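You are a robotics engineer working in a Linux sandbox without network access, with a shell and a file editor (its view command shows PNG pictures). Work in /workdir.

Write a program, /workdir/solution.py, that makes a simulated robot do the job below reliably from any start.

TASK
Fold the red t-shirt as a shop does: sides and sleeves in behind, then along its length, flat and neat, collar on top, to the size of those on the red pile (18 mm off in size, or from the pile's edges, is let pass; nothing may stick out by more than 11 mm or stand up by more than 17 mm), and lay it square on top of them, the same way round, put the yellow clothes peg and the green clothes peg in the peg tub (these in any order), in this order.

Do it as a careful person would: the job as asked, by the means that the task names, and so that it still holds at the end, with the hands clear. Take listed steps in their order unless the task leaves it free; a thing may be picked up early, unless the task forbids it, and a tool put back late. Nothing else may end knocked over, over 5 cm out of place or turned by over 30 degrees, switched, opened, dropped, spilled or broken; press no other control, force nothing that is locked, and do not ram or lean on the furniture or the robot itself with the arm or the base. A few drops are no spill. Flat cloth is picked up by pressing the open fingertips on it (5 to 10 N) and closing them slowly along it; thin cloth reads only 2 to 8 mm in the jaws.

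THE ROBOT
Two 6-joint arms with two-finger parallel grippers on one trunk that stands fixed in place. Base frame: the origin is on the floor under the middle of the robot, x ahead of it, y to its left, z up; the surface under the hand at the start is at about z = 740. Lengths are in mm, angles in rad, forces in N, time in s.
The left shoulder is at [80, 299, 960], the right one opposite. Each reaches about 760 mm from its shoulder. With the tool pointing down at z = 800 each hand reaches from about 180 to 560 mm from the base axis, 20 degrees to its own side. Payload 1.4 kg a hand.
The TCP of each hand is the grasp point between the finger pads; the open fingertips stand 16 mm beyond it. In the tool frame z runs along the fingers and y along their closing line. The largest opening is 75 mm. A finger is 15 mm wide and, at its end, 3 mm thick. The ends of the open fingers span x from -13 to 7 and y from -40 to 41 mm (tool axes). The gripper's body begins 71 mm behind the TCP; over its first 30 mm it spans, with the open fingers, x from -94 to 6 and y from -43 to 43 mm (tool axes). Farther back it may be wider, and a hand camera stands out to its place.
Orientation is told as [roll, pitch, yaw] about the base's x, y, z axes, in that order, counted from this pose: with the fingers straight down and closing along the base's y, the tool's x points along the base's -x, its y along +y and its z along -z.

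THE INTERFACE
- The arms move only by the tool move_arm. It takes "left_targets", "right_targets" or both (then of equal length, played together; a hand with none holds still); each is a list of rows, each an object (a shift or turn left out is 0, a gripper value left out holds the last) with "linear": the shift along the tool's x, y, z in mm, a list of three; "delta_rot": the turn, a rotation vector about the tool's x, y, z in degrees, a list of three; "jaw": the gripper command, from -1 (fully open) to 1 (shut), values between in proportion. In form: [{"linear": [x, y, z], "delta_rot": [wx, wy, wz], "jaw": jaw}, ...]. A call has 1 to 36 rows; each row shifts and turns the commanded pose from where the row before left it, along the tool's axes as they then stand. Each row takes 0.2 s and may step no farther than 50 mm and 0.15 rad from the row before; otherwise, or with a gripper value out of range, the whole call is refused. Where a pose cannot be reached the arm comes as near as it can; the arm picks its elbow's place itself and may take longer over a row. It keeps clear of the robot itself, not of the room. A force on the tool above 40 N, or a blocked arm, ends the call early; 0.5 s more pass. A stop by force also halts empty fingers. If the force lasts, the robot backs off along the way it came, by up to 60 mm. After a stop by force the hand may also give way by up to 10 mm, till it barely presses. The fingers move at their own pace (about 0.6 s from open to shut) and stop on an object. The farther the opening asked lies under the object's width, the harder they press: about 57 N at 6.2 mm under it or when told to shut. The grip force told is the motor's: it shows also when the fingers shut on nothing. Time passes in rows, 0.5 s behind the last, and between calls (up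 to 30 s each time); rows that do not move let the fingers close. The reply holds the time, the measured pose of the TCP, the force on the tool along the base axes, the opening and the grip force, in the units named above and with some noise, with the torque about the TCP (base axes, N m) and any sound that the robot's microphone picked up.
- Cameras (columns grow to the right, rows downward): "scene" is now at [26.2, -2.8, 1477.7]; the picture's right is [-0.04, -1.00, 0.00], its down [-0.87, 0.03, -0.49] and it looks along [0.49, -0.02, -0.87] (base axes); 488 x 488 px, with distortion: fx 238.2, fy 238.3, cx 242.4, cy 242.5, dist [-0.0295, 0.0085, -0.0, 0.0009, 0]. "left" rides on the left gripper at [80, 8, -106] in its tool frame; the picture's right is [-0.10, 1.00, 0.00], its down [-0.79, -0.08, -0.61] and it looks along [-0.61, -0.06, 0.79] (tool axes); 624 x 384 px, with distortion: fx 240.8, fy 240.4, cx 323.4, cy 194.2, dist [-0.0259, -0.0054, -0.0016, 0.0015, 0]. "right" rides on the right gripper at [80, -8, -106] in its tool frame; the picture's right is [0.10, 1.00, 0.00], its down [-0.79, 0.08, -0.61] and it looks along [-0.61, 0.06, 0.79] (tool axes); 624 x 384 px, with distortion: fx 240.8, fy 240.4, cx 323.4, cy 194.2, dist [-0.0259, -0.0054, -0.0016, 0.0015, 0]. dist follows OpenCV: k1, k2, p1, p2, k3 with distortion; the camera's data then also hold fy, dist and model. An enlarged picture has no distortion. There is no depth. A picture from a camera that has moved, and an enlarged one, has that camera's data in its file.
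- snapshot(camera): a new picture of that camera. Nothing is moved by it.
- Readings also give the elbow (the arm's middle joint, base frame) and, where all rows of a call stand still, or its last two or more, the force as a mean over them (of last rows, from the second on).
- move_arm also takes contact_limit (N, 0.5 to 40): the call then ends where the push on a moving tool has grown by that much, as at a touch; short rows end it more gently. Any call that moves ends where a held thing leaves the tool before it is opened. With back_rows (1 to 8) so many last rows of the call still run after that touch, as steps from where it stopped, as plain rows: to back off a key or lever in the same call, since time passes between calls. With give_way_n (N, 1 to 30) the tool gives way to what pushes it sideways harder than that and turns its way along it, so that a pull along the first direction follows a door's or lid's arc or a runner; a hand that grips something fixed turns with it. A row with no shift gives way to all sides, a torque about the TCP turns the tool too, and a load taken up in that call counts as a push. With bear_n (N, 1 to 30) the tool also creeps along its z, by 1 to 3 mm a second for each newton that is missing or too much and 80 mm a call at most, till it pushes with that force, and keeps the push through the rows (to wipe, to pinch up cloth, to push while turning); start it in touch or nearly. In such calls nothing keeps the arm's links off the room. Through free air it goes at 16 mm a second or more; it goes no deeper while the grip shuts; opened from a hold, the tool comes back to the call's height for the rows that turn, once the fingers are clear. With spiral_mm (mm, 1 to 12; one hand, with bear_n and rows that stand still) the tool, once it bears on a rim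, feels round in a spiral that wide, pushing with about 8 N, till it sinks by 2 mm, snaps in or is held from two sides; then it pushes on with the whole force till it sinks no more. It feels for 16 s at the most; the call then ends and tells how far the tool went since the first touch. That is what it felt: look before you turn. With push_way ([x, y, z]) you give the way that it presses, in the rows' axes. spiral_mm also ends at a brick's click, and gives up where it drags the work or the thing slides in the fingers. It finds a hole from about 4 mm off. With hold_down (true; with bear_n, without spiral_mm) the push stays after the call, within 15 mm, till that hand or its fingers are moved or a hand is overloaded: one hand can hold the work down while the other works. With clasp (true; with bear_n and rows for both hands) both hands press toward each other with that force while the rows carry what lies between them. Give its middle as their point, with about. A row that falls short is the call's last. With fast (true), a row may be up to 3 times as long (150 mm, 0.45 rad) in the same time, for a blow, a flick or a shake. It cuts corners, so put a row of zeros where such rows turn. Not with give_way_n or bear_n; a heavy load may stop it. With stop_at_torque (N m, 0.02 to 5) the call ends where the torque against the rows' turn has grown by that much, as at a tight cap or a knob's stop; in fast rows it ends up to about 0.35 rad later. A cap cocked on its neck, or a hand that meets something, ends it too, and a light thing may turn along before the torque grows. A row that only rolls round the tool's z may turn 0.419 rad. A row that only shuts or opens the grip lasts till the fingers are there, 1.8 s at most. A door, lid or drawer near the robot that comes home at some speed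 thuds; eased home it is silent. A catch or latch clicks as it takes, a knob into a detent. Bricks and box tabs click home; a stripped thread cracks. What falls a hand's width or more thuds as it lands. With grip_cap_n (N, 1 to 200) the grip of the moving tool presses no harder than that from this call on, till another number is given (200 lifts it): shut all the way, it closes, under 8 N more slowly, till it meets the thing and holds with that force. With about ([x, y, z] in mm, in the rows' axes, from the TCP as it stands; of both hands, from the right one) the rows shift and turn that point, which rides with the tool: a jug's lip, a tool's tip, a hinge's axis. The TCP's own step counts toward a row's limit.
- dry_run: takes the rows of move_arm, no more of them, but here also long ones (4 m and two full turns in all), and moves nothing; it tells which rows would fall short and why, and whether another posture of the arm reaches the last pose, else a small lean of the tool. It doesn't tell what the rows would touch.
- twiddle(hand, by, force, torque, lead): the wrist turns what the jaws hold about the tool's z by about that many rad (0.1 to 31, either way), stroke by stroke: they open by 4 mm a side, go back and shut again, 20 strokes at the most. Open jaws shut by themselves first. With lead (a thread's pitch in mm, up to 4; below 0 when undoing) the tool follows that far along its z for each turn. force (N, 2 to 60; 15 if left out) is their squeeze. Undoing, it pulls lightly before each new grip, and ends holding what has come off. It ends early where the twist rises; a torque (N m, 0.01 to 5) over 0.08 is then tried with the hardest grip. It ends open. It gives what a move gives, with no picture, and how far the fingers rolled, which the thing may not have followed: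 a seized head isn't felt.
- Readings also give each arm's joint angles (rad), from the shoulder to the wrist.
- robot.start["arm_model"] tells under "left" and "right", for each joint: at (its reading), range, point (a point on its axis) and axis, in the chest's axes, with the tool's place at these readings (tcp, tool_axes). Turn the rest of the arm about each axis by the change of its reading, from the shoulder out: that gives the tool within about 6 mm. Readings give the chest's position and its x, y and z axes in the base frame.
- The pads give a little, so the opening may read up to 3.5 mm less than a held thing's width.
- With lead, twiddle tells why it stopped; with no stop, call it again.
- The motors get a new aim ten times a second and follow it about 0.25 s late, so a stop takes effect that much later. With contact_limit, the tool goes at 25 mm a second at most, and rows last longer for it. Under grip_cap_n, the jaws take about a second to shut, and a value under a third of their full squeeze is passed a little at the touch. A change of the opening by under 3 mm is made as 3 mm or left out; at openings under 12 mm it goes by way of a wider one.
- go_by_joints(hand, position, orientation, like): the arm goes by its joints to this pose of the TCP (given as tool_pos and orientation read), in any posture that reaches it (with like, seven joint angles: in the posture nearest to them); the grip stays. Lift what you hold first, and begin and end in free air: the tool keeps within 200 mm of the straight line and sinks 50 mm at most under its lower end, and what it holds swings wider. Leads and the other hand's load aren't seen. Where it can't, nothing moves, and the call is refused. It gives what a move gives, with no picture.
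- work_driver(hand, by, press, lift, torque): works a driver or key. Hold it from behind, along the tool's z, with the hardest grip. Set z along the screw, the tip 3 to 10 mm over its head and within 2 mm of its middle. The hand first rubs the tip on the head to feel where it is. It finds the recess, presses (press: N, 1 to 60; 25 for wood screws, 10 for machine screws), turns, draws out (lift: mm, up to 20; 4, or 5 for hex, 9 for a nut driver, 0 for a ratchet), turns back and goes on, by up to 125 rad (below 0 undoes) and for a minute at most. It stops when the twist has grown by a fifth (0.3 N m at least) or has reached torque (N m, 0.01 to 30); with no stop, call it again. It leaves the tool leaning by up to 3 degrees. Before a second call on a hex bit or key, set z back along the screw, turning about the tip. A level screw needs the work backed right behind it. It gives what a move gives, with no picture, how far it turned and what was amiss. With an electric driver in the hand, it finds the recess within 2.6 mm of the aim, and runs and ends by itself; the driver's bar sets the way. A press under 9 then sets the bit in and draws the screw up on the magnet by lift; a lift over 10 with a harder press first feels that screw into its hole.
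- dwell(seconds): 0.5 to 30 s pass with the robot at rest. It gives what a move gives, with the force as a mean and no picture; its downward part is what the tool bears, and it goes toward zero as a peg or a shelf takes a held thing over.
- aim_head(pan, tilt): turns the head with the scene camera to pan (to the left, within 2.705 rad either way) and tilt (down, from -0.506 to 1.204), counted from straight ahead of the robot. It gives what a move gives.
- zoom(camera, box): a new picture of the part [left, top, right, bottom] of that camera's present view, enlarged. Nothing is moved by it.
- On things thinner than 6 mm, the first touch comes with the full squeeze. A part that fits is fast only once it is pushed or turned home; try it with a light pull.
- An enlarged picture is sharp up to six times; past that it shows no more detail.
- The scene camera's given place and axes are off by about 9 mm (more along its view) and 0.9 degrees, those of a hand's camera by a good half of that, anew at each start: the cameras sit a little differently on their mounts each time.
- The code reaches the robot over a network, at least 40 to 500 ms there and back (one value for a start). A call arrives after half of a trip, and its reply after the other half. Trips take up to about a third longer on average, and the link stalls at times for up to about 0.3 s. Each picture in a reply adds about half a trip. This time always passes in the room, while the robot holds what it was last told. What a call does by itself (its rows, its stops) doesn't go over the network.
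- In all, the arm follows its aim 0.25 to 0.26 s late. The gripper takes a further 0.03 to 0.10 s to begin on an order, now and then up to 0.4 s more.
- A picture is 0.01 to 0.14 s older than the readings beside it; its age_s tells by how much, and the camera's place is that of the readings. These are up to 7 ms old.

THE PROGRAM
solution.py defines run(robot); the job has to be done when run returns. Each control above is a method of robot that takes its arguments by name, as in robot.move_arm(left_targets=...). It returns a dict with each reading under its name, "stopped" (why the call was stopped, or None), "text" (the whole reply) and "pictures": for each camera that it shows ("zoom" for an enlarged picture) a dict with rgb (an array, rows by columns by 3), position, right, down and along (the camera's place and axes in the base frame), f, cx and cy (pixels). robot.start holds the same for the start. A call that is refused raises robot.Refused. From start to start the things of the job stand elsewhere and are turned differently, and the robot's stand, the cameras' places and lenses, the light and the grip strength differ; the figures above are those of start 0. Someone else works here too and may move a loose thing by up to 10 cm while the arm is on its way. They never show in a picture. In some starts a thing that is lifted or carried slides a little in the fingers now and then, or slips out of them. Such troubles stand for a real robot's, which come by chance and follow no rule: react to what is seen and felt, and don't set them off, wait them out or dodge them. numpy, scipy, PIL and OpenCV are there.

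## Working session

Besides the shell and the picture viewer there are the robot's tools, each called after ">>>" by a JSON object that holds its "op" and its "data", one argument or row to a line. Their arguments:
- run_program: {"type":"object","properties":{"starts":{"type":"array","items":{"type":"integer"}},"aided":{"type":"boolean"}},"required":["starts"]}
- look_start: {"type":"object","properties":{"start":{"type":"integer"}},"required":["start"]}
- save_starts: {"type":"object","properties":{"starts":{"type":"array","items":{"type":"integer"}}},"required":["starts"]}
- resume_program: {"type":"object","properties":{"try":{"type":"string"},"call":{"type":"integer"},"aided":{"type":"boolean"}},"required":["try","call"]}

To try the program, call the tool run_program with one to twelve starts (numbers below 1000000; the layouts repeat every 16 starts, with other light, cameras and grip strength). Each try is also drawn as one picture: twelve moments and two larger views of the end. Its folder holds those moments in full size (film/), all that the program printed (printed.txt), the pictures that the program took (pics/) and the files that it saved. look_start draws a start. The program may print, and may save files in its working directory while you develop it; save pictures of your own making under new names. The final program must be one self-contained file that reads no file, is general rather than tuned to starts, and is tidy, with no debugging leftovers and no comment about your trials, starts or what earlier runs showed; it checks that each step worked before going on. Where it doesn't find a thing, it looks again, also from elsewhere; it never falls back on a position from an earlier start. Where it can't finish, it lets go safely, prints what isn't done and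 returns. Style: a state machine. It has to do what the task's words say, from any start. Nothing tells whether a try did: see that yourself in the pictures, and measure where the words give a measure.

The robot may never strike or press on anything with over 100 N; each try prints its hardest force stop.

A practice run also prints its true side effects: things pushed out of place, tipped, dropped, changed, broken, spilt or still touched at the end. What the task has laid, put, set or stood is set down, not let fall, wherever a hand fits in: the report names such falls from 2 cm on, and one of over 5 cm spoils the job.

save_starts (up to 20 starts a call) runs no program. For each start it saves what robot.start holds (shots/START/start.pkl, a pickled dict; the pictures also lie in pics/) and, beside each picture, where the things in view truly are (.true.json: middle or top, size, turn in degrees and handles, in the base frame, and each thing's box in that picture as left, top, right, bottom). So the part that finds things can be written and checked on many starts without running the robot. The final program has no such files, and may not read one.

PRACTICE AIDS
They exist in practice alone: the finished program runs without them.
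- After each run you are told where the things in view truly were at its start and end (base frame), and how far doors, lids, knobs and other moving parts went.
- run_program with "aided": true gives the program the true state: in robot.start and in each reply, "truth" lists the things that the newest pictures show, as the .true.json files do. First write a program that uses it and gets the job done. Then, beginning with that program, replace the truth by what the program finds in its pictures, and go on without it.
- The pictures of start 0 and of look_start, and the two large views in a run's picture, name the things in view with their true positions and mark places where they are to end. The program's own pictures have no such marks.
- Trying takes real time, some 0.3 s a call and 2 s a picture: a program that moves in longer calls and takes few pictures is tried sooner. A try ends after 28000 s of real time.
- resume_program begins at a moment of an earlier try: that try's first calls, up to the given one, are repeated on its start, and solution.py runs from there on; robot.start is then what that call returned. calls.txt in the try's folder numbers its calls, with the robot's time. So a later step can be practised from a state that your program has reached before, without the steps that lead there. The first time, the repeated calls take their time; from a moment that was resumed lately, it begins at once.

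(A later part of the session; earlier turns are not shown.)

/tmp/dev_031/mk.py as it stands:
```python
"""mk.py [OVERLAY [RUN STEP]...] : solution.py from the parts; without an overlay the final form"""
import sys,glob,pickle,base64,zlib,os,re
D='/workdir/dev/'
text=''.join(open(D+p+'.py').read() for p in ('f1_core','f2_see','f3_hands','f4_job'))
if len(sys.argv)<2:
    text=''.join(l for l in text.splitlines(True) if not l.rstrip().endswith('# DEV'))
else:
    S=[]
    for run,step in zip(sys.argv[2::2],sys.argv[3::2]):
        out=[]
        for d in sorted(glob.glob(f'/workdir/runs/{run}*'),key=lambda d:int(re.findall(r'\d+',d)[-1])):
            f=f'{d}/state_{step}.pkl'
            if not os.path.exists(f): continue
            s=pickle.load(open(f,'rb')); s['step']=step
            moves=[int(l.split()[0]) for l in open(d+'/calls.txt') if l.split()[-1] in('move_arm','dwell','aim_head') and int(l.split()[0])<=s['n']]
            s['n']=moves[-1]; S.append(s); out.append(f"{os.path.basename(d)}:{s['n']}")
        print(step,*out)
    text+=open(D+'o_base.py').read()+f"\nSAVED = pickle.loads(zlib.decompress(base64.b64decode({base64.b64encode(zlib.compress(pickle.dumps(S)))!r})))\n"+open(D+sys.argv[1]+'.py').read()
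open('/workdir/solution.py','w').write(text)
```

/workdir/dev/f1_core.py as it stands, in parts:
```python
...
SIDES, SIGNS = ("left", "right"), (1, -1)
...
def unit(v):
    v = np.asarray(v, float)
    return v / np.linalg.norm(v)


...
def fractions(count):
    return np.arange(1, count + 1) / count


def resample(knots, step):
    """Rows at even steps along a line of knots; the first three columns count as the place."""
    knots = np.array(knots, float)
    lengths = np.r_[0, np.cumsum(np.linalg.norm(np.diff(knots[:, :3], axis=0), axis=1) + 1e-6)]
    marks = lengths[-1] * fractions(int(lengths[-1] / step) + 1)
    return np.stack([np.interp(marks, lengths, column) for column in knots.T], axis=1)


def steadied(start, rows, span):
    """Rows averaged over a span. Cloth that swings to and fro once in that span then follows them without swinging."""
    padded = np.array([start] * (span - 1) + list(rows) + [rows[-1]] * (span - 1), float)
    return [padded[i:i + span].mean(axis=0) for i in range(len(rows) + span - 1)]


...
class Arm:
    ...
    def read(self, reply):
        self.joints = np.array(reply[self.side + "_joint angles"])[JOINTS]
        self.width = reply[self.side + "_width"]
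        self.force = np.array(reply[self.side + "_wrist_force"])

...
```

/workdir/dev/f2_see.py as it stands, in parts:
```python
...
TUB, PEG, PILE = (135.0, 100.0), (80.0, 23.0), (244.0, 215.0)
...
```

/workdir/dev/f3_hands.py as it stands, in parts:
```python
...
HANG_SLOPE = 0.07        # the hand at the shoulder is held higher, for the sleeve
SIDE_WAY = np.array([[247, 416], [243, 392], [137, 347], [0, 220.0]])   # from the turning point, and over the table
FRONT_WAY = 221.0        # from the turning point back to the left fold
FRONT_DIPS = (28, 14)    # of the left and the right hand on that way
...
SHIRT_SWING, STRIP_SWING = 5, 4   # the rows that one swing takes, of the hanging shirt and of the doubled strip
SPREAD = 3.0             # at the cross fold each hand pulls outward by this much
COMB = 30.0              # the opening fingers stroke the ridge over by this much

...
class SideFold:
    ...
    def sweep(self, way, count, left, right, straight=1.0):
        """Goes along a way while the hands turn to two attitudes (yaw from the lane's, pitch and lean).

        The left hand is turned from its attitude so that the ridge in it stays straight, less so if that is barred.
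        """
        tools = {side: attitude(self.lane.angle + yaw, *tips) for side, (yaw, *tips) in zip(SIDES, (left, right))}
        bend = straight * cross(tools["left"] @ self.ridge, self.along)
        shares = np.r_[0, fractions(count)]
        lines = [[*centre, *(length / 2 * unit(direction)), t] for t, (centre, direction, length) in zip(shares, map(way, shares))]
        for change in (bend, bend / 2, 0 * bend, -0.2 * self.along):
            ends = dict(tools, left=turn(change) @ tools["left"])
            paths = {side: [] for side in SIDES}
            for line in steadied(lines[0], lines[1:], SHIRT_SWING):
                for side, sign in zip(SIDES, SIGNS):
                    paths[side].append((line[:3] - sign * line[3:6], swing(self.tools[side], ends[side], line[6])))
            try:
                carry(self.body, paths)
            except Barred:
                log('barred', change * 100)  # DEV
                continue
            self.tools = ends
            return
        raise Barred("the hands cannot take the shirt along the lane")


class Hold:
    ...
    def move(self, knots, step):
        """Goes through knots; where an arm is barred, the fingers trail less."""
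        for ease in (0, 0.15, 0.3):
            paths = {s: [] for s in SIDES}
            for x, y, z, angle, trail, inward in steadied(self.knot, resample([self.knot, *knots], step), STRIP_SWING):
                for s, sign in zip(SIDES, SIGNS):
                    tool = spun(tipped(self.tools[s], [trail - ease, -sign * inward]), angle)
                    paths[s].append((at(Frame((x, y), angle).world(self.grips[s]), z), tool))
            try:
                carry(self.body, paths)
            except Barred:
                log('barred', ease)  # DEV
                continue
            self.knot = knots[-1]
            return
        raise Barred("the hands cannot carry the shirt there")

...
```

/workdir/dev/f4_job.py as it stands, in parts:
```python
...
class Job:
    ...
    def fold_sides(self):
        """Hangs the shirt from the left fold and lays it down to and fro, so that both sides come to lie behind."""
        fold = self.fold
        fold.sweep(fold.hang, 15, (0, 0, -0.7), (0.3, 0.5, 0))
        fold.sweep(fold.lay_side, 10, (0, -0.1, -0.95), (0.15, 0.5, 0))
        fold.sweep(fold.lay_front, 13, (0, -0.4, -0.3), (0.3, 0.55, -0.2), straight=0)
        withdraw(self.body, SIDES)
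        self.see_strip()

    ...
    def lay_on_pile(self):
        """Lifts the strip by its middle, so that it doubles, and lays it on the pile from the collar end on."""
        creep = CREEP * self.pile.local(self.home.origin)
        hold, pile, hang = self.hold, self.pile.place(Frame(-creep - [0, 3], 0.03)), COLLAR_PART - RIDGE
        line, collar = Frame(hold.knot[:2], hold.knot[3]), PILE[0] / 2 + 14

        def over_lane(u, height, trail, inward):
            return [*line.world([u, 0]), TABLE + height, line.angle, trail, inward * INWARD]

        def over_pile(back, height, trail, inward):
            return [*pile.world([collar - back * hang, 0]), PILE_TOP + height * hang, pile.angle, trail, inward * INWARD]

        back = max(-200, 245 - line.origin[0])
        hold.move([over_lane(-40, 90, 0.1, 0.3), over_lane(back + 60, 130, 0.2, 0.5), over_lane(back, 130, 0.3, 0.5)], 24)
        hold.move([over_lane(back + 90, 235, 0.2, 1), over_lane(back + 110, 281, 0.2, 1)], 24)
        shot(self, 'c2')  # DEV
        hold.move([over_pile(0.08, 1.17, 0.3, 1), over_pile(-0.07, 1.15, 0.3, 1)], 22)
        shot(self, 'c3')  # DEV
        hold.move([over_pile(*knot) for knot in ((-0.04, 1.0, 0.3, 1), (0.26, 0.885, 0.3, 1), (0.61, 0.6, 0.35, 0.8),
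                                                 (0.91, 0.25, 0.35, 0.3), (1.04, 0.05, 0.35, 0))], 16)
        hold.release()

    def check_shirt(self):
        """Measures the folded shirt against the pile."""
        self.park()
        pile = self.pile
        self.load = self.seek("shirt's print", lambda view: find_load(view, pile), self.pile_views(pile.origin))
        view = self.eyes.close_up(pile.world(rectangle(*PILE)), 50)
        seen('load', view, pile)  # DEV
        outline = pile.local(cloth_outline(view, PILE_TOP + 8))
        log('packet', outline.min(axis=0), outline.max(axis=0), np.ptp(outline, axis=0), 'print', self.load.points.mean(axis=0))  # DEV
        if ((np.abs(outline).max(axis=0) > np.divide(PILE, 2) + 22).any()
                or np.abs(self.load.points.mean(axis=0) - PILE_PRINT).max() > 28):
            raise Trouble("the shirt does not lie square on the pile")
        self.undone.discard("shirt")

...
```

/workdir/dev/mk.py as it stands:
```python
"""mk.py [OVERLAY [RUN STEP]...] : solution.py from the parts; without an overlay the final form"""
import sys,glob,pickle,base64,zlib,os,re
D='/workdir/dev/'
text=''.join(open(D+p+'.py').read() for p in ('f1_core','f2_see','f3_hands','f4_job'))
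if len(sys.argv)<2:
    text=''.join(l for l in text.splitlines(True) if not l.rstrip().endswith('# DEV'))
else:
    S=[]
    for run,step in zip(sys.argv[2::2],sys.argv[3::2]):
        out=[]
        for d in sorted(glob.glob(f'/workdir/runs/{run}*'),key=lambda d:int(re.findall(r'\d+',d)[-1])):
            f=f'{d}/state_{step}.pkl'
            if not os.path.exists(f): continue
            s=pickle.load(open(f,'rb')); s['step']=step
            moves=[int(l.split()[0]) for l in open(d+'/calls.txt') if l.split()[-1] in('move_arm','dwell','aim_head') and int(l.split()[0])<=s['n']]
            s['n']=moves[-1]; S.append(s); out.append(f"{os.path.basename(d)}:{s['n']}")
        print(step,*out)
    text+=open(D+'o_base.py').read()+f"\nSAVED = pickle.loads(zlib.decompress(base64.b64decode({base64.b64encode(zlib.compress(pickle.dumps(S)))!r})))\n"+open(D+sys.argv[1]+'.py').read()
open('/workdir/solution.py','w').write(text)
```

```bash
cd /workdir/dev; sed -n 380,730p f1_core.py; cat o_base.py o_plain.py o_var.py o_lay2.py
```

```text
        for side, track in tracks.items():
            arm = self.arms[side]
            steps = np.diff([arm.joints] + list(track), axis=0)
            commands[side] = [q + arm.friction(q) * np.clip(step / 0.003, -1, 1) for q, step in zip(track, steps)]
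            commands[side] += [commands[side][-1], track[-1]] if settle else [track[-1]]
        reply = self.send(commands, {s: list(w) + [w[-1]] * 2 for s, w in (widths or {}).items()}, **options)
        for side, track in tracks.items():
            self.arms[side].aim = track[-1]
        return reply

    def follow(self, paths, widths=None, yield_by=1.8, **options):
        """Takes the fingertips through poses, one a row. Where a pose is out of reach, the attitude gives."""
        tracks = {s: [self.arms[s].reach(pose, yield_by) for pose in paths[s]] for s in paths}
        return self.run(tracks, widths, **options)

    def glide(self, goals, step=25.0, widths=None, **options):
        """Straight lines to poses."""
        starts = {side: self.arms[side].goal() for side in goals}
        strides = [stride(starts[side], goals[side]) for side in goals]
        count = int(max(max(length / step, angle / 0.09) for length, angle in strides)) + 1
        paths = {s: [blend(starts[s], goals[s], (i + 1) / count) for i in range(count)] for s in goals}
        return self.follow(paths, {s: [w] * count for s, w in (widths or {}).items()}, **options)

    def route(self, goals):
        """Joint tracks through free air, which arch where a hand would dip on the way."""
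        ends, count = {}, 1
        for side, goal in goals.items():
            arm = self.arms[side]
            ends[side] = arm.reach(goal, 1.0)
            length, angle = stride(arm.goal(), goal)
            count = max(count, int(max(length / 38, angle / 0.11, np.abs(ends[side] - arm.aim).max() / 0.12)) + 1)
        tracks = {}
        for side, goal in goals.items():
            arm, tracks[side] = self.arms[side], []
            floor = min(arm.goal()[0][2], goal[0][2])
            for share in fractions(count):
                q = arm.aim + (ends[side] - arm.aim) * share
                point, tool = arm.pose(q)
                raised = arm.solve((at(point, floor), tool), 1.0) if point[2] < floor - 3 else None
                tracks[side].append(q if raised is None else raised)
        return tracks

    def travel(self, goals, widths=None, **options):
        tracks = self.route(goals)
        return self.run(tracks, {s: [w] * len(tracks[s]) for s, w in (widths or {}).items()}, **options)

    def allows(self, side, above, below):
        """Whether the robot would take a hand through free air to one pose, and from there to another."""
        arm = self.arms[side]
        try:
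            track = self.route({side: above})[side][::-2][::-1] + [arm.reach(below, 0.3)]
        except Barred:
            return False
        poses = [arm.command] + [arm.chain(q)[:2] for q in track]
        rows = [step_row(before, after) for before, after in zip(poses, poses[1:])]
        return "fall short" not in self.robot.dry_run(**{side + "_targets": rows})["text"]

    def grip(self, sides, opening, **options):
        """Sets the opening of some hands and leaves the arms as they are."""
        for side in sides:
            self.arms[side].opening = opening
        return self.take(self.robot.move_arm(**{s + "_targets": [{"jaw": jaw(opening)}] for s in sides}, **options))


def step_row(before, after):
    return {"linear": (before[1].T @ (after[0] - before[0])).tolist(),
            "delta_rot": np.degrees(turn_vector(before[1].T @ after[1])).tolist()}


def jaw(width):
    return float(np.clip(1 - 2 * width / OPEN, -1, 1))


# ---------------------------------------------------------------- cameras

def camera_axes(picture):
    return Rotation.from_matrix(np.array([picture["right"], picture["down"], picture["along"]]).T).as_matrix()


class View:
    """A picture with the true place and axes of its camera."""

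    def __init__(self, picture, place, axes):
        self.rgb, self.place, self.axes = picture["rgb"], place, axes
        self.focus = np.array([picture["f"], picture.get("fy", picture["f"])], float)
        self.centre = np.array([picture["cx"], picture["cy"]], float)
        self.lens = np.array(picture.get("dist", np.zeros(5)), float)

    def project(self, points):
        local = (np.asarray(points, float) - self.place) @ self.axes
        depth = np.maximum(local[..., 2], 1e-3)
        x, y = local[..., 0] / depth, local[..., 1] / depth
        k1, k2, p1, p2, k3 = self.lens
        r = np.minimum(x * x + y * y, 3.0)
        gain = 1 + r * (k1 + r * (k2 + r * k3))
        bent = np.stack([x * gain + 2 * p1 * x * y + p2 * (r + 2 * x * x),
                         y * gain + p1 * (r + 2 * y * y) + 2 * p2 * x * y], -1)
        return bent * self.focus + self.centre

    def sights(self, pixels):
        """Lines of sight in the camera's own axes."""
        flat = ((np.asarray(pixels, float).reshape(-1, 2) - self.centre) / self.focus)[:, None]
        flat = cv2.undistortPointsIter(flat, np.eye(3), self.lens, None, None, (3, 20, 1e-7))[:, 0]
        return np.c_[flat, np.ones(len(flat))]

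    def onto(self, pixels, z):
        rays = self.sights(pixels) @ self.axes.T
        return self.place[:2] + rays[:, :2] * ((z - self.place[2]) / np.minimum(rays[:, 2], -1e-3))[:, None]

    def plan(self, frame, us, vs, z):
        """The picture as seen from above on the level z: rows are the u and columns the v of a frame."""
        grid = frame.world(np.stack(np.meshgrid(us, vs, indexing="ij"), -1))
        pixels = self.project(np.dstack([grid, np.full(grid.shape[:2], z)])).astype(np.float32)
        return cv2.remap(self.rgb, pixels[..., 0], pixels[..., 1], cv2.INTER_LINEAR)


def channels(rgb, blur=0.7):
    return cv2.split(cv2.GaussianBlur(rgb.astype(np.float32), (0, 0), blur))


def is_red(rgb):
    r, g, b = channels(rgb)
    return (g < 0.62 * r) & (b < 0.62 * r) & (b > 0.45 * g) & (r > 45)


def red_edges(rgb):
    """Pixels, to a fraction, where red meets something lighter."""
    r, g, _ = channels(rgb)
    level = g - 0.65 * r
    dark = cv2.dilate((r < 70).astype(np.uint8), np.ones((3, 3))) > 0
    found = []
    for down, right in ((1, 0), (0, 1)):
        a, b = level[:level.shape[0] - down, :level.shape[1] - right], level[down:, right:]
        rows, cols = np.nonzero((a * b < 0) & (np.abs(a - b) > 5) & ~dark[:a.shape[0], :a.shape[1]])
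        t = a[rows, cols] / (a[rows, cols] - b[rows, cols])
        found.append(np.c_[cols + t * right, rows + t * down])
    return np.vstack(found)


# ---------------------------------------------------------------- the shirt's pattern and calibration on it

# u runs from the hem to the collar, v from the middle to one side.
HALF_SHIRT = np.array([[0, 182], [295, 182], [281, 220], [379, 281], [388, 274.5], [429, 206], [457, 152],
                       [487, 73], [499, 57], [488, 35]], float)
SHIRT = np.vstack([HALF_SHIRT, [[483.5, 0]], HALF_SHIRT[::-1] * [1, -1]])
PRINT = np.array([[291, -42.5], [291, 42.5], [377, 42.5], [377, -42.5]])
FINGER_ENDS = np.array([[3.2, -38.6, 16.0], [3.2, 38.6, 16.0]])


class Outline:
    """Closed lines on the table, as close points with their normals."""

    def __init__(self, polygons, keep=None):
        points, normals = [], []
        for polygon in polygons:
            for a, b in zip(polygon, np.roll(polygon, -1, axis=0)):
                count = int(np.linalg.norm(b - a) / 1.5) + 1
                points.append(a + (b - a) * (np.arange(count)[:, None] + 0.5) / count)
                normals.append(np.tile(unit(b - a)[::-1] * [1, -1], (count, 1)))
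        self.points, self.normals = np.vstack(points), np.vstack(normals)
        if keep:
            kept = keep(*self.points.T)
            self.points, self.normals = self.points[kept], self.normals[kept]
        self.tree = cKDTree(self.points)


def register(view, outline, pivot, spread, scales, start=None):
    """The shift and the turn about a pivot that make a camera see the cloth's edges on an outline.

    Returns them (mm, degrees), the number of edge pixels that fit, and the information matrix.
    """
    pixels = red_edges(view.rgb)
    x = np.zeros(6) if start is None else np.array(start, float)
    if len(pixels) < 30:
        return x, 0, np.zeros((6, 6))
    sights = view.sights(pixels) @ view.axes.T
    prior = np.diag(np.repeat(spread, 3) ** -2.0)
    for scale in scales:
        spin = turn(np.radians(x[3:]))
        place, rays = pivot + spin @ (view.place - pivot) + x[:3], sights @ spin.T
        rays = rays[rays[:, 2] < -0.15]
        spots = place + rays * ((CLOTH - place[2]) / rays[:, 2])[:, None]
        gap, nearest = outline.tree.query(spots[:, :2])
        normals = outline.normals[nearest]
        planes = np.c_[normals, -(normals * rays[:, :2]).sum(axis=1) / rays[:, 2]]
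        per_mm = view.focus[0] * rays[:, 2] / (CLOTH - place[2]) / np.linalg.norm(planes, axis=1)
        errors = ((spots[:, :2] - outline.points[nearest]) * normals).sum(axis=1) * per_mm
        slopes = np.c_[planes, np.radians(cross(spots - pivot - x[:3], planes))] * per_mm[:, None]
        weights = (gap * per_mm < 5 * scale) / (scale ** 2 + errors ** 2) / 12
        information = (slopes.T * weights) @ slopes
        x = x - np.linalg.solve(information + prior, (slopes.T * weights) @ errors + prior @ x)
    return x, int((gap * per_mm < 1.5).sum()), information


COARSE = [25, 20, 16, 12, 10, 8, 6, 5, 4, 3, 2, 2, 1.5, 1, 1, 0.8, 0.8]


def finger_pixels(pictures, expected):
    """Where the two open fingertips show in a hand camera: the tops of what stays dark in all its pictures."""
    light = np.percentile([p["rgb"].max(axis=2) for p in pictures], 75, axis=0).astype(np.float32)
    found = []
    for u, v in np.round(expected).astype(int):
        patch = cv2.resize(light[v - 30:v + 45, u - 30:u + 30], None, fx=4, fy=4, interpolation=cv2.INTER_LINEAR)
        dark = patch < (np.percentile(patch, 4) + np.median(patch[:60])) / 2
        count, labels, stats, _ = cv2.connectedComponentsWithStats(dark.astype(np.uint8))
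        if count < 2:
            return expected
        rows, cols = np.nonzero(labels == 1 + np.argmax(stats[1:, cv2.CC_STAT_AREA]))
        top = rows < rows.min() + 8
        found.append([u - 30 + (cols[top].mean() - 1.5) / 4, v - 30 + (rows.min() - 2) / 4])
    return np.array(found)


class Eyes:
    """The cameras, and the calibration that puts them and the two arms in one frame."""

    def __init__(self, body):
        self.body, self.robot = body, body.robot
        self.shift, self.spin = np.zeros(3), np.eye(3)
        self.whole = None

    def scene_view(self, picture):
        axes = camera_axes(picture)
        return View(picture, picture["position"] + axes @ self.shift, axes @ self.spin)

    def aim(self, pan, tilt):
        self.body.take(self.robot.aim_head(pan=pan, tilt=tilt))
        return self.scene()

    def scene(self):
        self.whole = self.scene_view(self.robot.snapshot(camera="scene")["pictures"]["scene"])
        return self.whole

    def close_up(self, points, margin=30.0):
        """An enlarged scene picture of the part of the table that holds some points."""
        corners = [at(p + np.array(d) * margin, z) for p in np.asarray(points, float)[:, :2]
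                   for d in ((1, 1), (1, -1), (-1, 1), (-1, -1)) for z in (TABLE, TABLE + 50)]
        pixels = self.whole.project(corners)
        size = np.array(self.whole.rgb.shape[1::-1]) - 1
        half = min(max(np.ptp(pixels, axis=0).max() / 2, 42), size.min() / 2)
        middle = np.clip((pixels.min(axis=0) + pixels.max(axis=0)) / 2, half, size - half)
        box = [int(v) for v in np.r_[middle - half, middle + half]]
        return self.scene_view(self.robot.zoom(camera="scene", box=box)["pictures"]["zoom"])

    def hand_picture(self, side):
        return self.robot.snapshot(camera=side)["pictures"][side]

    def hand_view(self, side, picture=None, joints=None):
        arm = self.body.arms[side]
        tip, tool = arm.pose(joints)
        picture = self.hand_picture(side) if picture is None else picture
        return View(picture, tip + tool @ (arm.eye - TIP), tool @ arm.eye_axes)

    def look_at(self, side, point, depth):
        """Takes a hand to where its camera has a point clear of the fingers, and returns that view."""
        arm = self.body.arms[side]
        tool = attitude(arm.outward(point), np.clip((arm.range_to(point) - 370) / 400, -0.3, 0.6))
        self.body.travel({side: (point - tool @ (arm.eye - TIP + [-0.28 * depth, 0, depth]), tool)})
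        return self.hand_view(side)

    def fit_scene(self, view, shirt):
        """Corrects the scene camera so that it sees the flat shirt at a given place."""
        outline = Outline([shirt.world(SHIRT), shirt.world(PRINT)])
        x, fitting, _ = register(view, outline, view.place, (10.0, 1.0), COARSE)
        given = view.axes @ self.spin.T
        self.shift = self.shift + given.T @ x[:3]
        view.place, view.axes = view.place + x[:3], turn(np.radians(x[3:])) @ view.axes
        self.spin = given.T @ view.axes
        return fitting

    def fit_mount(self, side, pictures):
        """Places a hand camera by where it sees its own open fingertips."""
        arm = self.body.arms[side]
        view = View(pictures[0], arm.eye, arm.eye_axes)
        rays = view.sights(finger_pixels(pictures, view.project(FINGER_ENDS))) @ arm.eye_axes.T
        depths = np.linalg.lstsq(np.c_[-rays[0], rays[1]], FINGER_ENDS[1] - FINGER_ENDS[0], rcond=None)[0]
        eye = FINGER_ENDS.mean(axis=0) - (rays * depths[:, None]).mean(axis=0)
        if np.linalg.norm(eye - arm.eye) < 32:
            arm.eye = eye

    def fit_arms(self, shots, shirt):
        """Fits the joints' errors and the shirt's place to hand pictures of the flat shirt.

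        shots holds (side, joint readings, picture). Returns the shirt's place and each picture's misfit in mm.
        """
        arms, seen = self.body.arms, shirt
        mounts = {side: (arm.eye.copy(), arm.eye_axes.copy()) for side, arm in arms.items()}
        spread = np.r_[[1.0, 1.5, 1.5, 2.5, 2.5, 2.5], [0.06, 0.2, 0.5], [0.6] * 3]
        spread = np.r_[spread, spread, 15.0, 15.0, 1.0]
        x, scatter = np.zeros(27), np.diag([1.8] * 3 + [0.3] * 3) ** 2
        for wide in (True, False, False):
            outline, equations = Outline([shirt.world(SHIRT), shirt.world(PRINT)]), []
            for side, joints, picture in shots:
                arm, view = arms[side], self.hand_view(side, picture, joints)
                tip, tool = arm.pose(joints)
                starts = [np.zeros(6)] + ([np.r_[0, 0, 0, 4 * d] for d in np.vstack([np.eye(3), -np.eye(3)])] * wide)
                fits = [register(view, outline, tip, (15.0, 4.0), COARSE[0 if wide else 4:], s) for s in starts]
                change, fitting, information = max(fits, key=lambda fit: fit[1])
                _, _, points, axes = arm.chain(joints + arm.bend(joints))
                by_joint = np.c_[np.radians(cross(axes, tip - points)), axes].T
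                slopes, first = np.zeros((6, 27)), 12 * SIDES.index(side)
                slopes[:, first:first + 12] = np.c_[by_joint, by_joint[:, 1:4] * arm.weight(joints),
                                                    np.vstack([np.zeros((3, 3)), tool])]
                slopes[:2, 24:26] = -np.eye(2)
                slopes[:, 26] = -np.r_[np.radians(cross(UP, tip - at(shirt.origin, 0))), UP]
                noise = np.linalg.inv(information + 1e-4 * np.eye(6)) + scatter * (1 if fitting > 150 else 100)
                equations.append((np.linalg.inv(np.linalg.cholesky(noise)), slopes, change + slopes @ x))
            trust = np.ones(len(equations))
            for _ in range(8):
                rows = np.vstack([t * w @ s for t, (w, s, _) in zip(trust, equations)] + [np.diag(1 / spread)])
                sides = np.concatenate([t * w @ c for t, (w, _, c) in zip(trust, equations)] + [np.zeros(27)])
                x = np.linalg.lstsq(rows, sides, rcond=None)[0]
                trust = np.array([(1 + np.sum((w @ (s @ x - c)) ** 2) / 12) ** -0.5 for w, s, c in equations])
            for side, values in zip(SIDES, x[:24].reshape(2, 12)):
                arm, spin = arms[side], turn(np.radians(values[9:]))
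                arm.offset, arm.flex = np.radians(values[:6]), FLEX + values[6:9]
                arm.eye, arm.eye_axes = TIP + spin @ (mounts[side][0] - TIP), spin @ mounts[side][1]
            shirt = Frame(seen.origin + x[24:26], seen.angle + np.radians(x[26]))
        return shirt, np.array([np.linalg.norm((s @ x - c)[:3]) for _, s, c in equations])


def survey_poses(arm, shirt, corner, far_corner, count):
    """Varied poses over a part of the table from which the hand's camera sees much of the shirt's outline."""
    chance = np.random.default_rng(7)
    marks = Outline([shirt.world(SHIRT), shirt.world(PRINT)]).points[::12]
    marks = np.c_[marks, np.full(len(marks), CLOTH)]
    poses = []
    for k in range(count):
        share = np.array([k * 0.618 % 1, (k + 0.5) / count])
        point = at(corner + share * np.subtract(far_corner, corner), TABLE + (280 if k % 4 == 2 else 100))
        options = []
        for _ in range(6):
            yaw = arm.outward(point) + chance.uniform(-1.3, 1.3)
            q = arm.solve((point, attitude(yaw, *chance.uniform(-0.2, 0.2, 2))), 0.75)
            if q is not None:
                tool = arm.pose(q)[1]
                local = (marks - point - tool @ (arm.eye - TIP)) @ tool @ arm.eye_axes
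                flat = local[:, :2] / np.maximum(local[:, 2:], 1)
                seen = flat[(np.abs(flat[:, 0]) < 1.2) & (flat[:, 1] > -0.72) & (flat[:, 1] < -0.05)]
                if len(seen) > 8:
                    options.append((np.linalg.det(np.cov(seen.T)) * len(seen), (point, tool)))
        if options:
            poses.append(max(options, key=lambda option: option[0])[1])
    return sorted(poses, key=lambda pose: bearing(-pose[1][:2, 0]))


# ================================================================ DEV
import pickle, time, base64, zlib, traceback
np.set_printoptions(precision=1, suppress=True, linewidth=200)
LOGF = open('log.txt', 'a'); JOB = []; COUNT = [0]
def log(*a):
    print(*a, file=LOGF, flush=True)
class Spy:
    def __init__(self, robot):
        self._r = robot; self.start = robot.start; self.Refused = robot.Refused; self.n = 0; self.t = robot.start.get('time_s', 0); self.seen = {}; self.piles = {}; self.note(robot.start.get('truth'))
    def note(self, truth):
        for t in truth or []:
            old = self.seen.get(t['name'])
            if old and 'peg' in t['name'] and 'centre' in t and np.linalg.norm(np.subtract(old['centre'], t['centre'])) > 4: log('      moved', t['name'], old['centre'], t['centre'], t.get('yaw'), t.get('tilt'))
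            self.seen[t['name']] = t
            if 'folded' in t['name']: self.piles[t['centre'][2] > 760] = t
    def __getattr__(self, name):
        f = getattr(self._r, name)
        def g(**k):
            r = f(**k); self.n += 1
            if name == 'dry_run' and 'every row' in r['text']: return r
            rows = max([len(v) for kk, v in k.items() if kk.endswith('targets')] + [0])
            opts = {kk: v for kk, v in k.items() if not kk.endswith('targets')}
            t = r.get('time_s', self.t); self.t = t
            extra = [l for l in r['text'].split('\n') if not l.startswith(('left_', 'right_', 'left joints', 'right joints', 'chest', 'head', 'time_s', 'truth'))]
            st = ''
            if 'left_width' in r and name in ('move_arm', 'dwell', 'go_by_joints'):
                st = ' '.join(f"{s[0]}:w{r[s+'_width']} F{r[s+'_wrist_force']}" for s in SIDES if s + '_targets' in k or name != 'move_arm')
            log(f"  #{self.n} t={t} {name} {rows or ''} {opts or ''} {st} {r['stopped'] or ''} {' | '.join(extra)[:300] if name not in ('snapshot','zoom') else ''}")
            self.note(r.get('truth'))
            return r
        return g
def save_view(name, v):
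    cv2.imwrite(name + '.jpg', v.rgb[:, :, ::-1], [cv2.IMWRITE_JPEG_QUALITY, 93]); pickle.dump(vars(v), open(name + '.pkl', 'wb'))
def err(body, *sides):
    for side in sides:
        a = body.arms[side]; p, R = a.pose(); g, G = a.goal()
        log(f"{side} at {p} err {p-g} w {a.width} tool z {R[:,2]*100}")
def true_frame(job, t, turn=0):
    T0 = job.true0; S = getattr(job, 'shirt0', None) or job.shirt or T0
    return S.place(T0.relate(Frame(t['centre'], np.radians(t['yaw'] + turn))))
def seen(name, view, found):
    job = JOB[0]; R = job.body.robot; COUNT[0] += 1; tag = f"v{COUNT[0]:02d}_{name.replace(' ', '_').replace(chr(39), '')}"; save_view(tag, view); s = ''
    t = R.piles.get(True) if name == 'pile' else R.seen.get({'tub': 'peg tub'}.get(name, name.replace(' peg', ' clothes peg')))
    if t and found is not None and 'yaw' in t and job.true0:
        e = true_frame(job, t, 90 * (name == 'pile')).relate(found); s = f"ERR {e.origin} {np.degrees(wrap(2 * e.angle) / 2):.1f}"
    if name in ('strip', 'load') and 'red t-shirt' in R.seen and job.true0:
        t = R.seen['red t-shirt']; F = found if name == 'strip' else job.pile; f = lambda p: np.r_[F.local(job.shirt0.world(job.true0.local(np.array(p)))), p[2]].round().astype(int).tolist()
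        s = f"top_z {t['top_z']} neck {f(t['neck']) if t.get('neck') else None} own {[f(p) for p in t.get('own_corners', [])]}"
    if name == 'pile': s += ' ' + str([(p['centre'][:2], p['yaw']) for k, p in sorted(R.piles.items(), reverse=True)])
    log('seen', tag, 'scene' if view.place[2] > 1400 else 'hand', found if not isinstance(found, Frame) else f"{found.origin} {np.degrees(found.angle):.1f}", s)
def shot(job, name, hands=(), box=((190, 90), (700, 90), (190, -400), (700, -400))):
    save_view(name, job.eyes.close_up(np.array(box), 20))
    for s in hands: save_view(name + s, job.eyes.hand_view(s))
    t = job.body.robot.seen.get('red t-shirt')
    if t: log(name, 'truth', 'top', t['top_z'], 'neck', t.get('neck'), 'own', np.array(t.get('own_corners', 0)).astype(int).tolist())
def pack(v):
    if isinstance(v, Outline): return None
    if isinstance(v, (Frame, Strip, Hold, SideFold)): return ('@' + type(v).__name__, {k: pack(x) for k, x in vars(v).items() if k != 'body'})
    return {k: pack(x) for k, x in v.items()} if isinstance(v, dict) else v
def unpack(v, body):
    if isinstance(v, tuple) and len(v) == 2 and isinstance(v[0], str) and v[0][0] == '@':
        o = object.__new__(globals()[v[0][1:]]); vars(o).update(unpack(v[1], body))
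        if v[0] in ('@Hold', '@SideFold'): o.body = body
        return o
    return {k: unpack(x, body) for k, x in v.items()} if isinstance(v, dict) else v
def mark(job, name):
    state = dict(arms={s: dict(vars(a)) for s, a in job.body.arms.items()}, eyes=(job.eyes.shift, job.eyes.spin), n=job.body.robot.n,
                 job=pack({k: v for k, v in vars(job).items() if k not in ('body', 'eyes', 'left', 'right')}))
    pickle.dump(state, open('state_' + name + '.pkl', 'wb')); log('=====', name, job.body.robot.n, job.body.robot.t, 'wall', int(time.time()) % 100000)
HEMS = [(197,-104),(188,-188),(248,-257),(234,-245),(234,-295),(264,-282),(184,-245),(200,-200),(234,-95),(194,-100),(184,-245),(234,-245),(284,-195),(234,-245),(192,-98),(256,-90)]
def layout_of(robot):
    T = {t['name']: t for t in robot.start.get('truth') or []}
    if not T: return -1
    C = np.array(T['red t-shirt']['own_corners'])[:2, :2].mean(0)
    c = [i for i, h in enumerate(HEMS) if np.linalg.norm(C - h) < 3]
    if set(c) == {9, 14}: return min(c, key=lambda i: np.linalg.norm(C - HEMS[i]))
    if len(c) > 1:
        g = T['green clothes peg']['centre'][0] if 'green clothes peg' in T else 0
        c = [{342: 3, 269: 11, 379: 13, 281: 6, 301: 10}[min((342, 269, 379, 281, 301), key=lambda v: abs(v - g))]]
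    return c[0] if c else -1
def run(robot):
    robot = Spy(robot); job = Job(robot); JOB[:] = [job]; state, failures = 'calibrate', 0; job.true0 = None; job.lay = -1
    if robot.start['time_s'] < 1:
        t = robot.seen.get('red t-shirt'); job.lay = layout_of(robot)
        if t: hem = np.array(t['own_corners'])[:2, :2].mean(0); job.true0 = Frame(hem, bearing(np.array(t['neck'][:2]) - hem))
    else:
        saved = min(SAVED, key=lambda s: sum(np.abs(s['arms'][h]['joints'] - np.array(robot.start[h + '_joint angles'])[JOINTS]).sum() for h in SIDES))
        for h in SIDES: vars(job.body.arms[h]).update(saved['arms'][h])
        job.eyes.shift, job.eyes.spin = saved['eyes']; robot.n = saved['n']; vars(job).update(unpack(saved['job'], job.body)); state = saved['step']; job.eyes.scene()
    setup(job)
    while state:
        tries, following, fallback = STATES[state]
        try:
            mark(job, state); getattr(job, state)()
            if state == 'calibrate': job.shirt0 = job.shirt
            after(job, state)
            state, failures = following, 0
        except (Trouble, robot.Refused) as trouble:
            print(f"{state}: {str(trouble)[:150]}"); log('TROUBLE', state, trouble); log(traceback.format_exc()[-600:]); save_view('trouble_' + state, job.eyes.scene())
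            job.let_go()
            state, failures = (state, failures + 1) if failures + 1 < tries else (fallback, 0)
    mark(job, 'end'); job.let_go()
    print('t', robot.t, 'undone', list(job.undone))
def after(job, state): pass
def hook(*a): pass
def setup(job): pass

def setup(job): log('VARIANT', job.lay)
def top(job, name):
    t = job.body.robot.seen.get('red t-shirt'); log('TOP', name, t and t['top_z'])
    P = job.body.robot.piles.get(True)
    if t and P:
        F = Frame(P['centre'], np.radians(P['yaw'] + 90)); f = lambda p: np.r_[F.local(np.array(p)), p[2]].round().astype(int).tolist()
        log('REL', name, 'centre', f(t['centre']), 'corners', [f(p) for p in t['corners']], 'own', [f(p) for p in t['own_corners']])
def side(job, name):
    try:
        yaw = job.pile.angle - np.pi / 2
        job.body.travel({'left': (at(job.pile.world([0, 190]), 850), attitude(yaw + 0.15, 1.15))})
        save_view(name, job.eyes.hand_view('left'))
    except Barred as e: log('side barred', e)
_check = Job.check_shirt
def check_shirt(job):
    try: _check(job)
    finally:
        top(job, 'laid'); side(job, 'side1'); job.park(['left'])
Job.check_shirt = check_shirt
def after(job, state):
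    if state == 'return_pile':
        v = job.eyes.look_at('right', at(job.pile.origin, 790), 260); save_view('close', v); top(job, 'end')

ORDER = [4, 5, 6, 12, 13, 0, 3, 2, 8, 15, 1, 11, 9, 7, 10, 14]
WAYS = dict(a=([[237, 416], [222, 395], [202, 382], [122, 327], [0, 220.0]], 10),
            A=([[237, 416], [222, 395], [202, 382], [122, 327], [0, 220.0]], 20),
            S=([[240, 416], [0, 220.0]], 18),
            W=([[265, 416], [150, 340], [0, 220.0]], 20),
            B=([[247, 416], [243, 392], [137, 347], [0, 220.0]], 20))
def setup(job):
    k = ORDER.index(job.lay) if job.lay in ORDER else 0
    job.ways = ['aWBS', 'WBSA', 'BaWA', 'aBAS'][k % 4]
    globals().update(COMB=30.0 * (k % 2))
    log('VARIANT', job.lay, job.ways, 'comb', COMB)
def tru(job, name, pic=True):
    v = job.eyes.close_up(job.lane.world(rectangle(520, 420) + [270, 20]), 20)
    if pic: save_view(name, v)
    t = job.body.robot.seen.get('red t-shirt')
    if t:
        f = lambda p: np.r_[job.lane.local(job.shirt0.world(job.true0.local(np.array(p)))), p[2] - TABLE].round().astype(int).tolist()
        log('TRU', name, 'own', [f(p) for p in t['own_corners']], 'neck', f(t['neck']), 'top', t['top_z'] - TABLE, 'hands', *[np.r_[job.lane.local(a.pose()[0]), a.pose()[0][2] - TABLE].round().astype(int).tolist() for a in job.body.arms.values()])
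def fold_sides(job):
    fold = job.fold
    for i, w in enumerate(job.ways):
        globals()['SIDE_WAY'] = np.array(WAYS[w][0])
        try:
            fold.sweep((lambda t: fold.lay_side(1 - t)) if i else fold.hang, 10 if i else 15, (0, 0, -0.7), (0.3, 0.5, 0))
        except Barred:
            log('BARRED way', w)
            if i: continue
            globals()['SIDE_WAY'] = np.array(WAYS['A'][0]); fold.sweep(fold.hang, 15, (0, 0, -0.7), (0.3, 0.5, 0))
        fold.sweep(fold.lay_side, WAYS[w][1], (0, -0.1, -0.95), (0.15, 0.5, 0))
        tru(job, f'turn{i}{w}')
    fold.sweep(fold.lay_front, 13, (0, -0.4, -0.3), (0.3, 0.55, -0.2), straight=0)
    withdraw(job.body, SIDES)
    job.see_strip()
Job.fold_sides = fold_sides
STATES['check_shirt'] = (1, None, None)
def top(job, name):
    t = job.body.robot.seen.get('red t-shirt'); log('TOP', name, t and t['top_z'])
    P = job.body.robot.piles.get(True)
    if t and P:
        F = Frame(P['centre'], np.radians(P['yaw'] + 90)); f = lambda p: np.r_[F.local(np.array(p)), p[2]].round().astype(int).tolist()
        log('REL', name, 'centre', f(t['centre']), 'corners', [f(p) for p in t['corners']], 'own', [f(p) for p in t['own_corners']])
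def side(job, name):
    try:
        yaw = job.pile.angle - np.pi / 2
        job.body.travel({'left': (at(job.pile.world([0, 190]), 850), attitude(yaw + 0.15, 1.15))})
        save_view(name, job.eyes.hand_view('left'))
    except Barred as e: log('side barred', e)
_check = Job.check_shirt
def check_shirt(job):
    try: _check(job)
    finally:
        top(job, 'laid'); side(job, 'side1'); job.park(['left'])
Job.check_shirt = check_shirt
```

```bash
cd /workdir/dev; mkdir -p old/v041; cp f?_*.py old/v041/
python3 - <<'E'
import re
def sub(f,a,b):
    s=open(f).read(); assert s.count(a)==1,(f,a,s.count(a)); open(f,'w').write(s.replace(a,b))
sub('f3_hands.py','SIDE_WAY = np.array([[247, 416], [243, 392], [137, 347], [0, 220.0]])   # from the turning point, and over the table','SIDE_WAY = np.array([[262, 416], [148, 341], [0, 225.0]])   # to the left of the turning point, and over the table')
sub('f3_hands.py','FRONT_WAY = 221.0 ','FRONT_WAY = 227.0 ')
sub('f3_hands.py','COMB = 30.0 ','COMB = 18.0 ')
sub('f4_job.py','fold.sweep(fold.lay_side, 10,','fold.sweep(fold.lay_side, 20,')
sub('f4_job.py','PILE[0] / 2 + 14','PILE[0] / 2 + 18')
sub('f4_job.py','np.divide(PILE, 2) + 22','np.divide(PILE, 2) + 25')
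sub('f3_hands.py','''        shares = np.r_[0, fractions(count)]
        lines = [[*centre, *(length / 2 * unit(direction)), t] for t, (centre, direction, length) in zip(shares, map(way, shares))]
''','''        lines = []
        for t in np.linspace(0, 1, count + 1):
            centre, direction, length = way(t)
            lines.append([*centre, *(length / 2 * unit(direction)), t])
''')
sub('f3_hands.py','''        for ease in (0, 0.15, 0.3):
            paths = {s: [] for s in SIDES}
            for x, y, z, angle, trail, inward in steadied(self.knot, resample([self.knot, *knots], step), STRIP_SWING):
''','''        rows = steadied(self.knot, resample([self.knot, *knots], step), STRIP_SWING)
        for ease in (0, 0.15, 0.3):
            paths = {s: [] for s in SIDES}
            for x, y, z, angle, trail, inward in rows:
''')
E
python3 mk.py o_plain; cat t_fake.py | head -40; time python3 t_fake.py 0 1 2 3 4 5 6 7 8 9 10 11 12 13 14 15 2>&1 | tail -40
```

```text
import sys; sys.path.insert(0,'/workdir/dev')
from fake import *
from layouts import PILE
import clear, clear2
PILE.update({3:(403,-647,1),10:(340,-651,16),11:(483,-656,7),13:(397,-600,-10),1:(358,-585,5),7:(347,-588,-12),9:(362,-474,13),14:(362,-510,6),8:(361,-420,2)})
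RAD=np.array([45,45,47,43,22,14,13,15.]); BP=np.array([55.6,17,17,1,1,13.6,184,876,70,62,0,470])
os.makedirs('/tmp/f',exist_ok=True); os.chdir('/tmp/f'); open('log.txt','w')
m=load(); del sys.modules['sol']
HB = np.array([[-44, 0, -150, 43], [-44, 0, -120, 24], [0, 0, -110, 14], [40, 0, -108, 14], [80, 0, -106, 16],[-16, 0, -45, 15], [-5, 0, 0, 15]] + [[x, y, -85, 15] for x in (-75, -44, -13) for y in (-42, 0, 42)])
def bulk(self, q):
    tcp, tool, points, _ = self.chain(q)
    links = np.vstack([np.linspace(points[j], points[j + 1], count) for j, count in ((1, 9), (2, 9), (3, 3))])
    return np.vstack([np.c_[links, np.full(len(links), 46)], np.c_[tcp + HB[:, :3] @ tool.T, HB[:, 3]]])
m.Arm.bulk=bulk
class F(Fake):
    def move_arm(s,**k):
        n=max(len(k.get(h+'_targets',[])) for h in s.A); G=[]
        for i in range(n):
            r=Fake.move_arm(s,**{a:v[i:i+1] for a,v in k.items() if a.endswith('targets')}); s.r['time_s']-=0.5
            q={h:np.array(r[h+'_joint angles'])[m.JOINTS] for h in s.A}
            G.append(min([clear.gap(s.A,q['left'],q['right'],RAD,True)]+[(lambda g:(g[0]+8,h+' '+g[1],g[2]))(clear2.bodygap(s.A[h],q[h],BP,True)) for h in s.A])+(i,))
            B=s.A['left'].bulk(q['left']); fr=(B[:,1]+B[:,3]-W['fridge'])[B[:,0]+B[:,3]>270].max(initial=-99)
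            if fr>-20: G.append((-fr,'fridge','',i))
        s.r['time_s']+=0.5
        for h in s.A:
            if s.r[h+'_width']<=3: s.r[h+'_width']=18 if W.get('peg') else 6.5
        g=min(G); fr=sys._getframe(1); names=[]
        while fr:
            if fr.f_code.co_filename.endswith('solution.py') and fr.f_code.co_name not in ('g','send','run','follow'): names.append(f'{fr.f_code.co_name}:{fr.f_lineno}')
            fr=fr.f_back
        if g[0]<LIM: print('   gap',round(g[0]),*g[1:],n,*names)
        return dict(s.r)
LIM=float(os.environ.get('LIM',9)); W={}
fr=lambda t:m.Frame(t['centre'],np.radians(t['yaw']))
slide0,grip0=m.slide,m.Body.grip
def slide(body,a,b,*k): slide0(body,a,b,*k); W['pile']=b
def grip(body,sides,opening,**k):
    if k.get('grip_cap_n')==m.PEG_GRIP:
        p=body.arms['left'].goal()[0]; W['peg']=min(m.PEGS,key=lambda c:np.linalg.norm(W[c].origin-p[:2]))
    elif W.get('peg'):
0
t 181.0999999999988 undone []
1
t 190.19999999999843 undone []
2
t 225.69999999999675 undone []
3
t 222.69999999999692 undone []
4
t 211.8999999999974 undone []
5
t 243.99999999999588 undone []
6
   gap -2 left cam plate 5 8 take_peg:1621 move_peg:1632 put_pegs:1677
   gap 2 left cam plate 0 1 grip:441 take_peg:1623 move_peg:1632 put_pegs:1677
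t 212.4999999999973 undone []
7
t 207.3999999999976 undone []
8
t 170.39999999999927 undone []
9
t 183.8999999999987 undone []
10
   gap 8 left cam plate 5 8 take_peg:1621 move_peg:1632 put_pegs:1677
t 210.09999999999744 undone []
11
t 228.2999999999966 undone []
12
t 242.9999999999959 undone []
13
t 209.39999999999753 undone []
14
t 181.89999999999876 undone []
15
t 181.69999999999877 undone []
real	1m30.707s
user	1m29.194s
sys	0m0.818s
```

```bash
cd /workdir/dev; python3 mk.py; cd ..; wc solution.py; grep -n "DEV\|log(\|seen(\|shot(\|err(" solution.py; python3 -m pyflakes solution.py 2>&1 | head; python3 - <<'E'
import ast,re
src=open('/workdir/solution.py').read(); t=ast.parse(src)
names=set()
for n in ast.walk(t):
    if isinstance(n,(ast.FunctionDef,ast.ClassDef)): names.add(n.name)
for n in t.body:
    if isinstance(n,ast.Assign):
        for x in ast.walk(n):
            if isinstance(x,ast.Name) and isinstance(x.ctx,ast.Store): names.add(x.id)
    if isinstance(n,(ast.Import,ast.ImportFrom)):
        for a in n.names: names.add(a.asname or a.name)
for n in ast.walk(t):
    if isinstance(n,ast.Attribute) and isinstance(n.ctx,ast.Store): names.add(n.attr)
for k in sorted(names):
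    c=len(re.findall(r'\b'+k+r'\b',src))
    if c<2: print('unused',k)
print('longest',max(len(l) for l in src.splitlines()), sum(len(l)>125 for l in src.splitlines()))
for i,l in enumerate(src.splitlines()):
    if len(l)>125: print(i+1,len(l),l[:80])
E
ls runs | tail -3; ls runs/040_start*/ | head -60; cat runs/040_start*/printed.txt | head -40
```

```text
 1704 10538 84453 solution.py
610:        self.whole = self.scene_view(self.robot.snapshot(camera="scene")["pictures"]["scene"])
625:        return self.robot.snapshot(camera=side)["pictures"][side]
python3.13: No module named pyflakes
unused least_squares
longest 123 0
041_start153
041_start154
041_start158
runs/040_start144/:
c2.jpg
c2.pkl
c3.jpg
c3.pkl
calls.txt
close.jpg
close.pkl
film
film.png
log.txt
pics
printed.txt
side1.jpg
side1.pkl
solution.py
state_calibrate.pkl
state_check_shirt.pkl
state_clear_lane.pkl
state_end.pkl
state_fetch_pile.pkl
state_fold_sides.pkl
state_lay_on_pile.pkl
state_put_pegs.pkl
state_return_pile.pkl
state_survey.pkl
state_take_middle.pkl
state_take_shirt.pkl
v01_spread_shirt.jpg
v01_spread_shirt.pkl
v02_pile.jpg
v02_pile.pkl
v03_tub.jpg
v03_tub.pkl
v04_tub.jpg
v04_tub.pkl
v05_green_peg.jpg
v05_green_peg.pkl
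v06_yellow_peg.jpg
v06_yellow_peg.pkl
v07_strip.jpg
v07_strip.pkl
v08_pile.jpg
v08_pile.pkl
v09_pile.jpg
v09_pile.pkl
v10_shirts_print.jpg
v10_shirts_print.pkl
v11_load.jpg
v11_load.pkl
v12_pile.jpg
v12_pile.pkl
v13_pile.jpg
v13_pile.pkl
v14_pile.jpg
v14_pile.pkl
v15_pile.jpg
v15_pile.pkl
v16_tub.jpg
v16_tub.pkl
t 352.8 undone []
t 350.9 undone []
t 374.1 undone []
t 361.8 undone []
put_pegs: the green peg is not in the fingers
t 333.5 undone []
t 389.0 undone []
check_shirt: the shirt does not lie square on the pile
t 353.4 undone ['shirt']
t 362.9 undone []
t 281.7 undone []
t 346.5 undone []
t 416.8 undone []
t 351.3 undone []
```

```bash
cd /workdir/dev; sed -i '/^from scipy.optimize import least_squares$/d' f1_core.py; grep -n least_squares f?_*.py; python3 mk.py; cd ..; python3 -c "import solution; print('ok')"; sed -n 270,300p dev/f3_hands.py
```

```text
ok
        swerves = np.clip((off - spins / 2) * np.pi ** 2 / 2, np.abs(spins) - most, most - np.abs(spins))
        best = np.argmin(np.hypot(length * (off - spins / 2 - swerves * 2 / np.pi ** 2), ANGLE_WEIGHT * (spins - wanted)))
        angles = (first.angle + spins[best] * t + swerves[best] * np.sin(np.pi * t) / np.pi)[t * length < STROKE + 7]
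        steps = heading((angles[1:] + angles[:-1]) / 2).T * length * t[1]
        self.frames = [Frame(*place) for place in zip(np.cumsum([first.origin, *steps], axis=0), angles)]
        self.touch = np.array([-depth, -np.diff(angles).mean() / (length * t[1]) * PILE_GYRATION ** 2])
        side = np.copysign(1, wrap(arm.outward(first.world(self.touch)) - first.angle))
        self.hand = attitude(side * np.pi / 2, 0, -side * PUSH_LEAN)
        solved = (arm.solve(self.pose(index), 0.2) for index in range(len(self.frames)))
        self.track = list(takewhile(lambda q: q is not None, solved))

    def pose(self, index, gap=0.0, rise=0.0):
        """The hand's pose at a step of the way, or one drawn back and up from that."""
        frame = self.frames[index]
        return at(frame.world(self.touch - [gap, 0]), TABLE + self.height + rise), spun(self.hand, frame.angle)

    def pile(self, index):
        return Frame(self.frames[index].origin, self.frames[index].angle - self.turned)


def shove(body, start, end, height):
    """Pushes the pile one stroke toward a frame, with the right hand's shut fingers set low against one of its sides.

    Returns where the pile should then be.
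    """
    arm = body.arms["right"]
    for quarter in (3, 1, 0, 2):
        push = Push(arm, start, end, quarter, height)
        last = len(push.track) - 1
        if last < 2:
            continue
```

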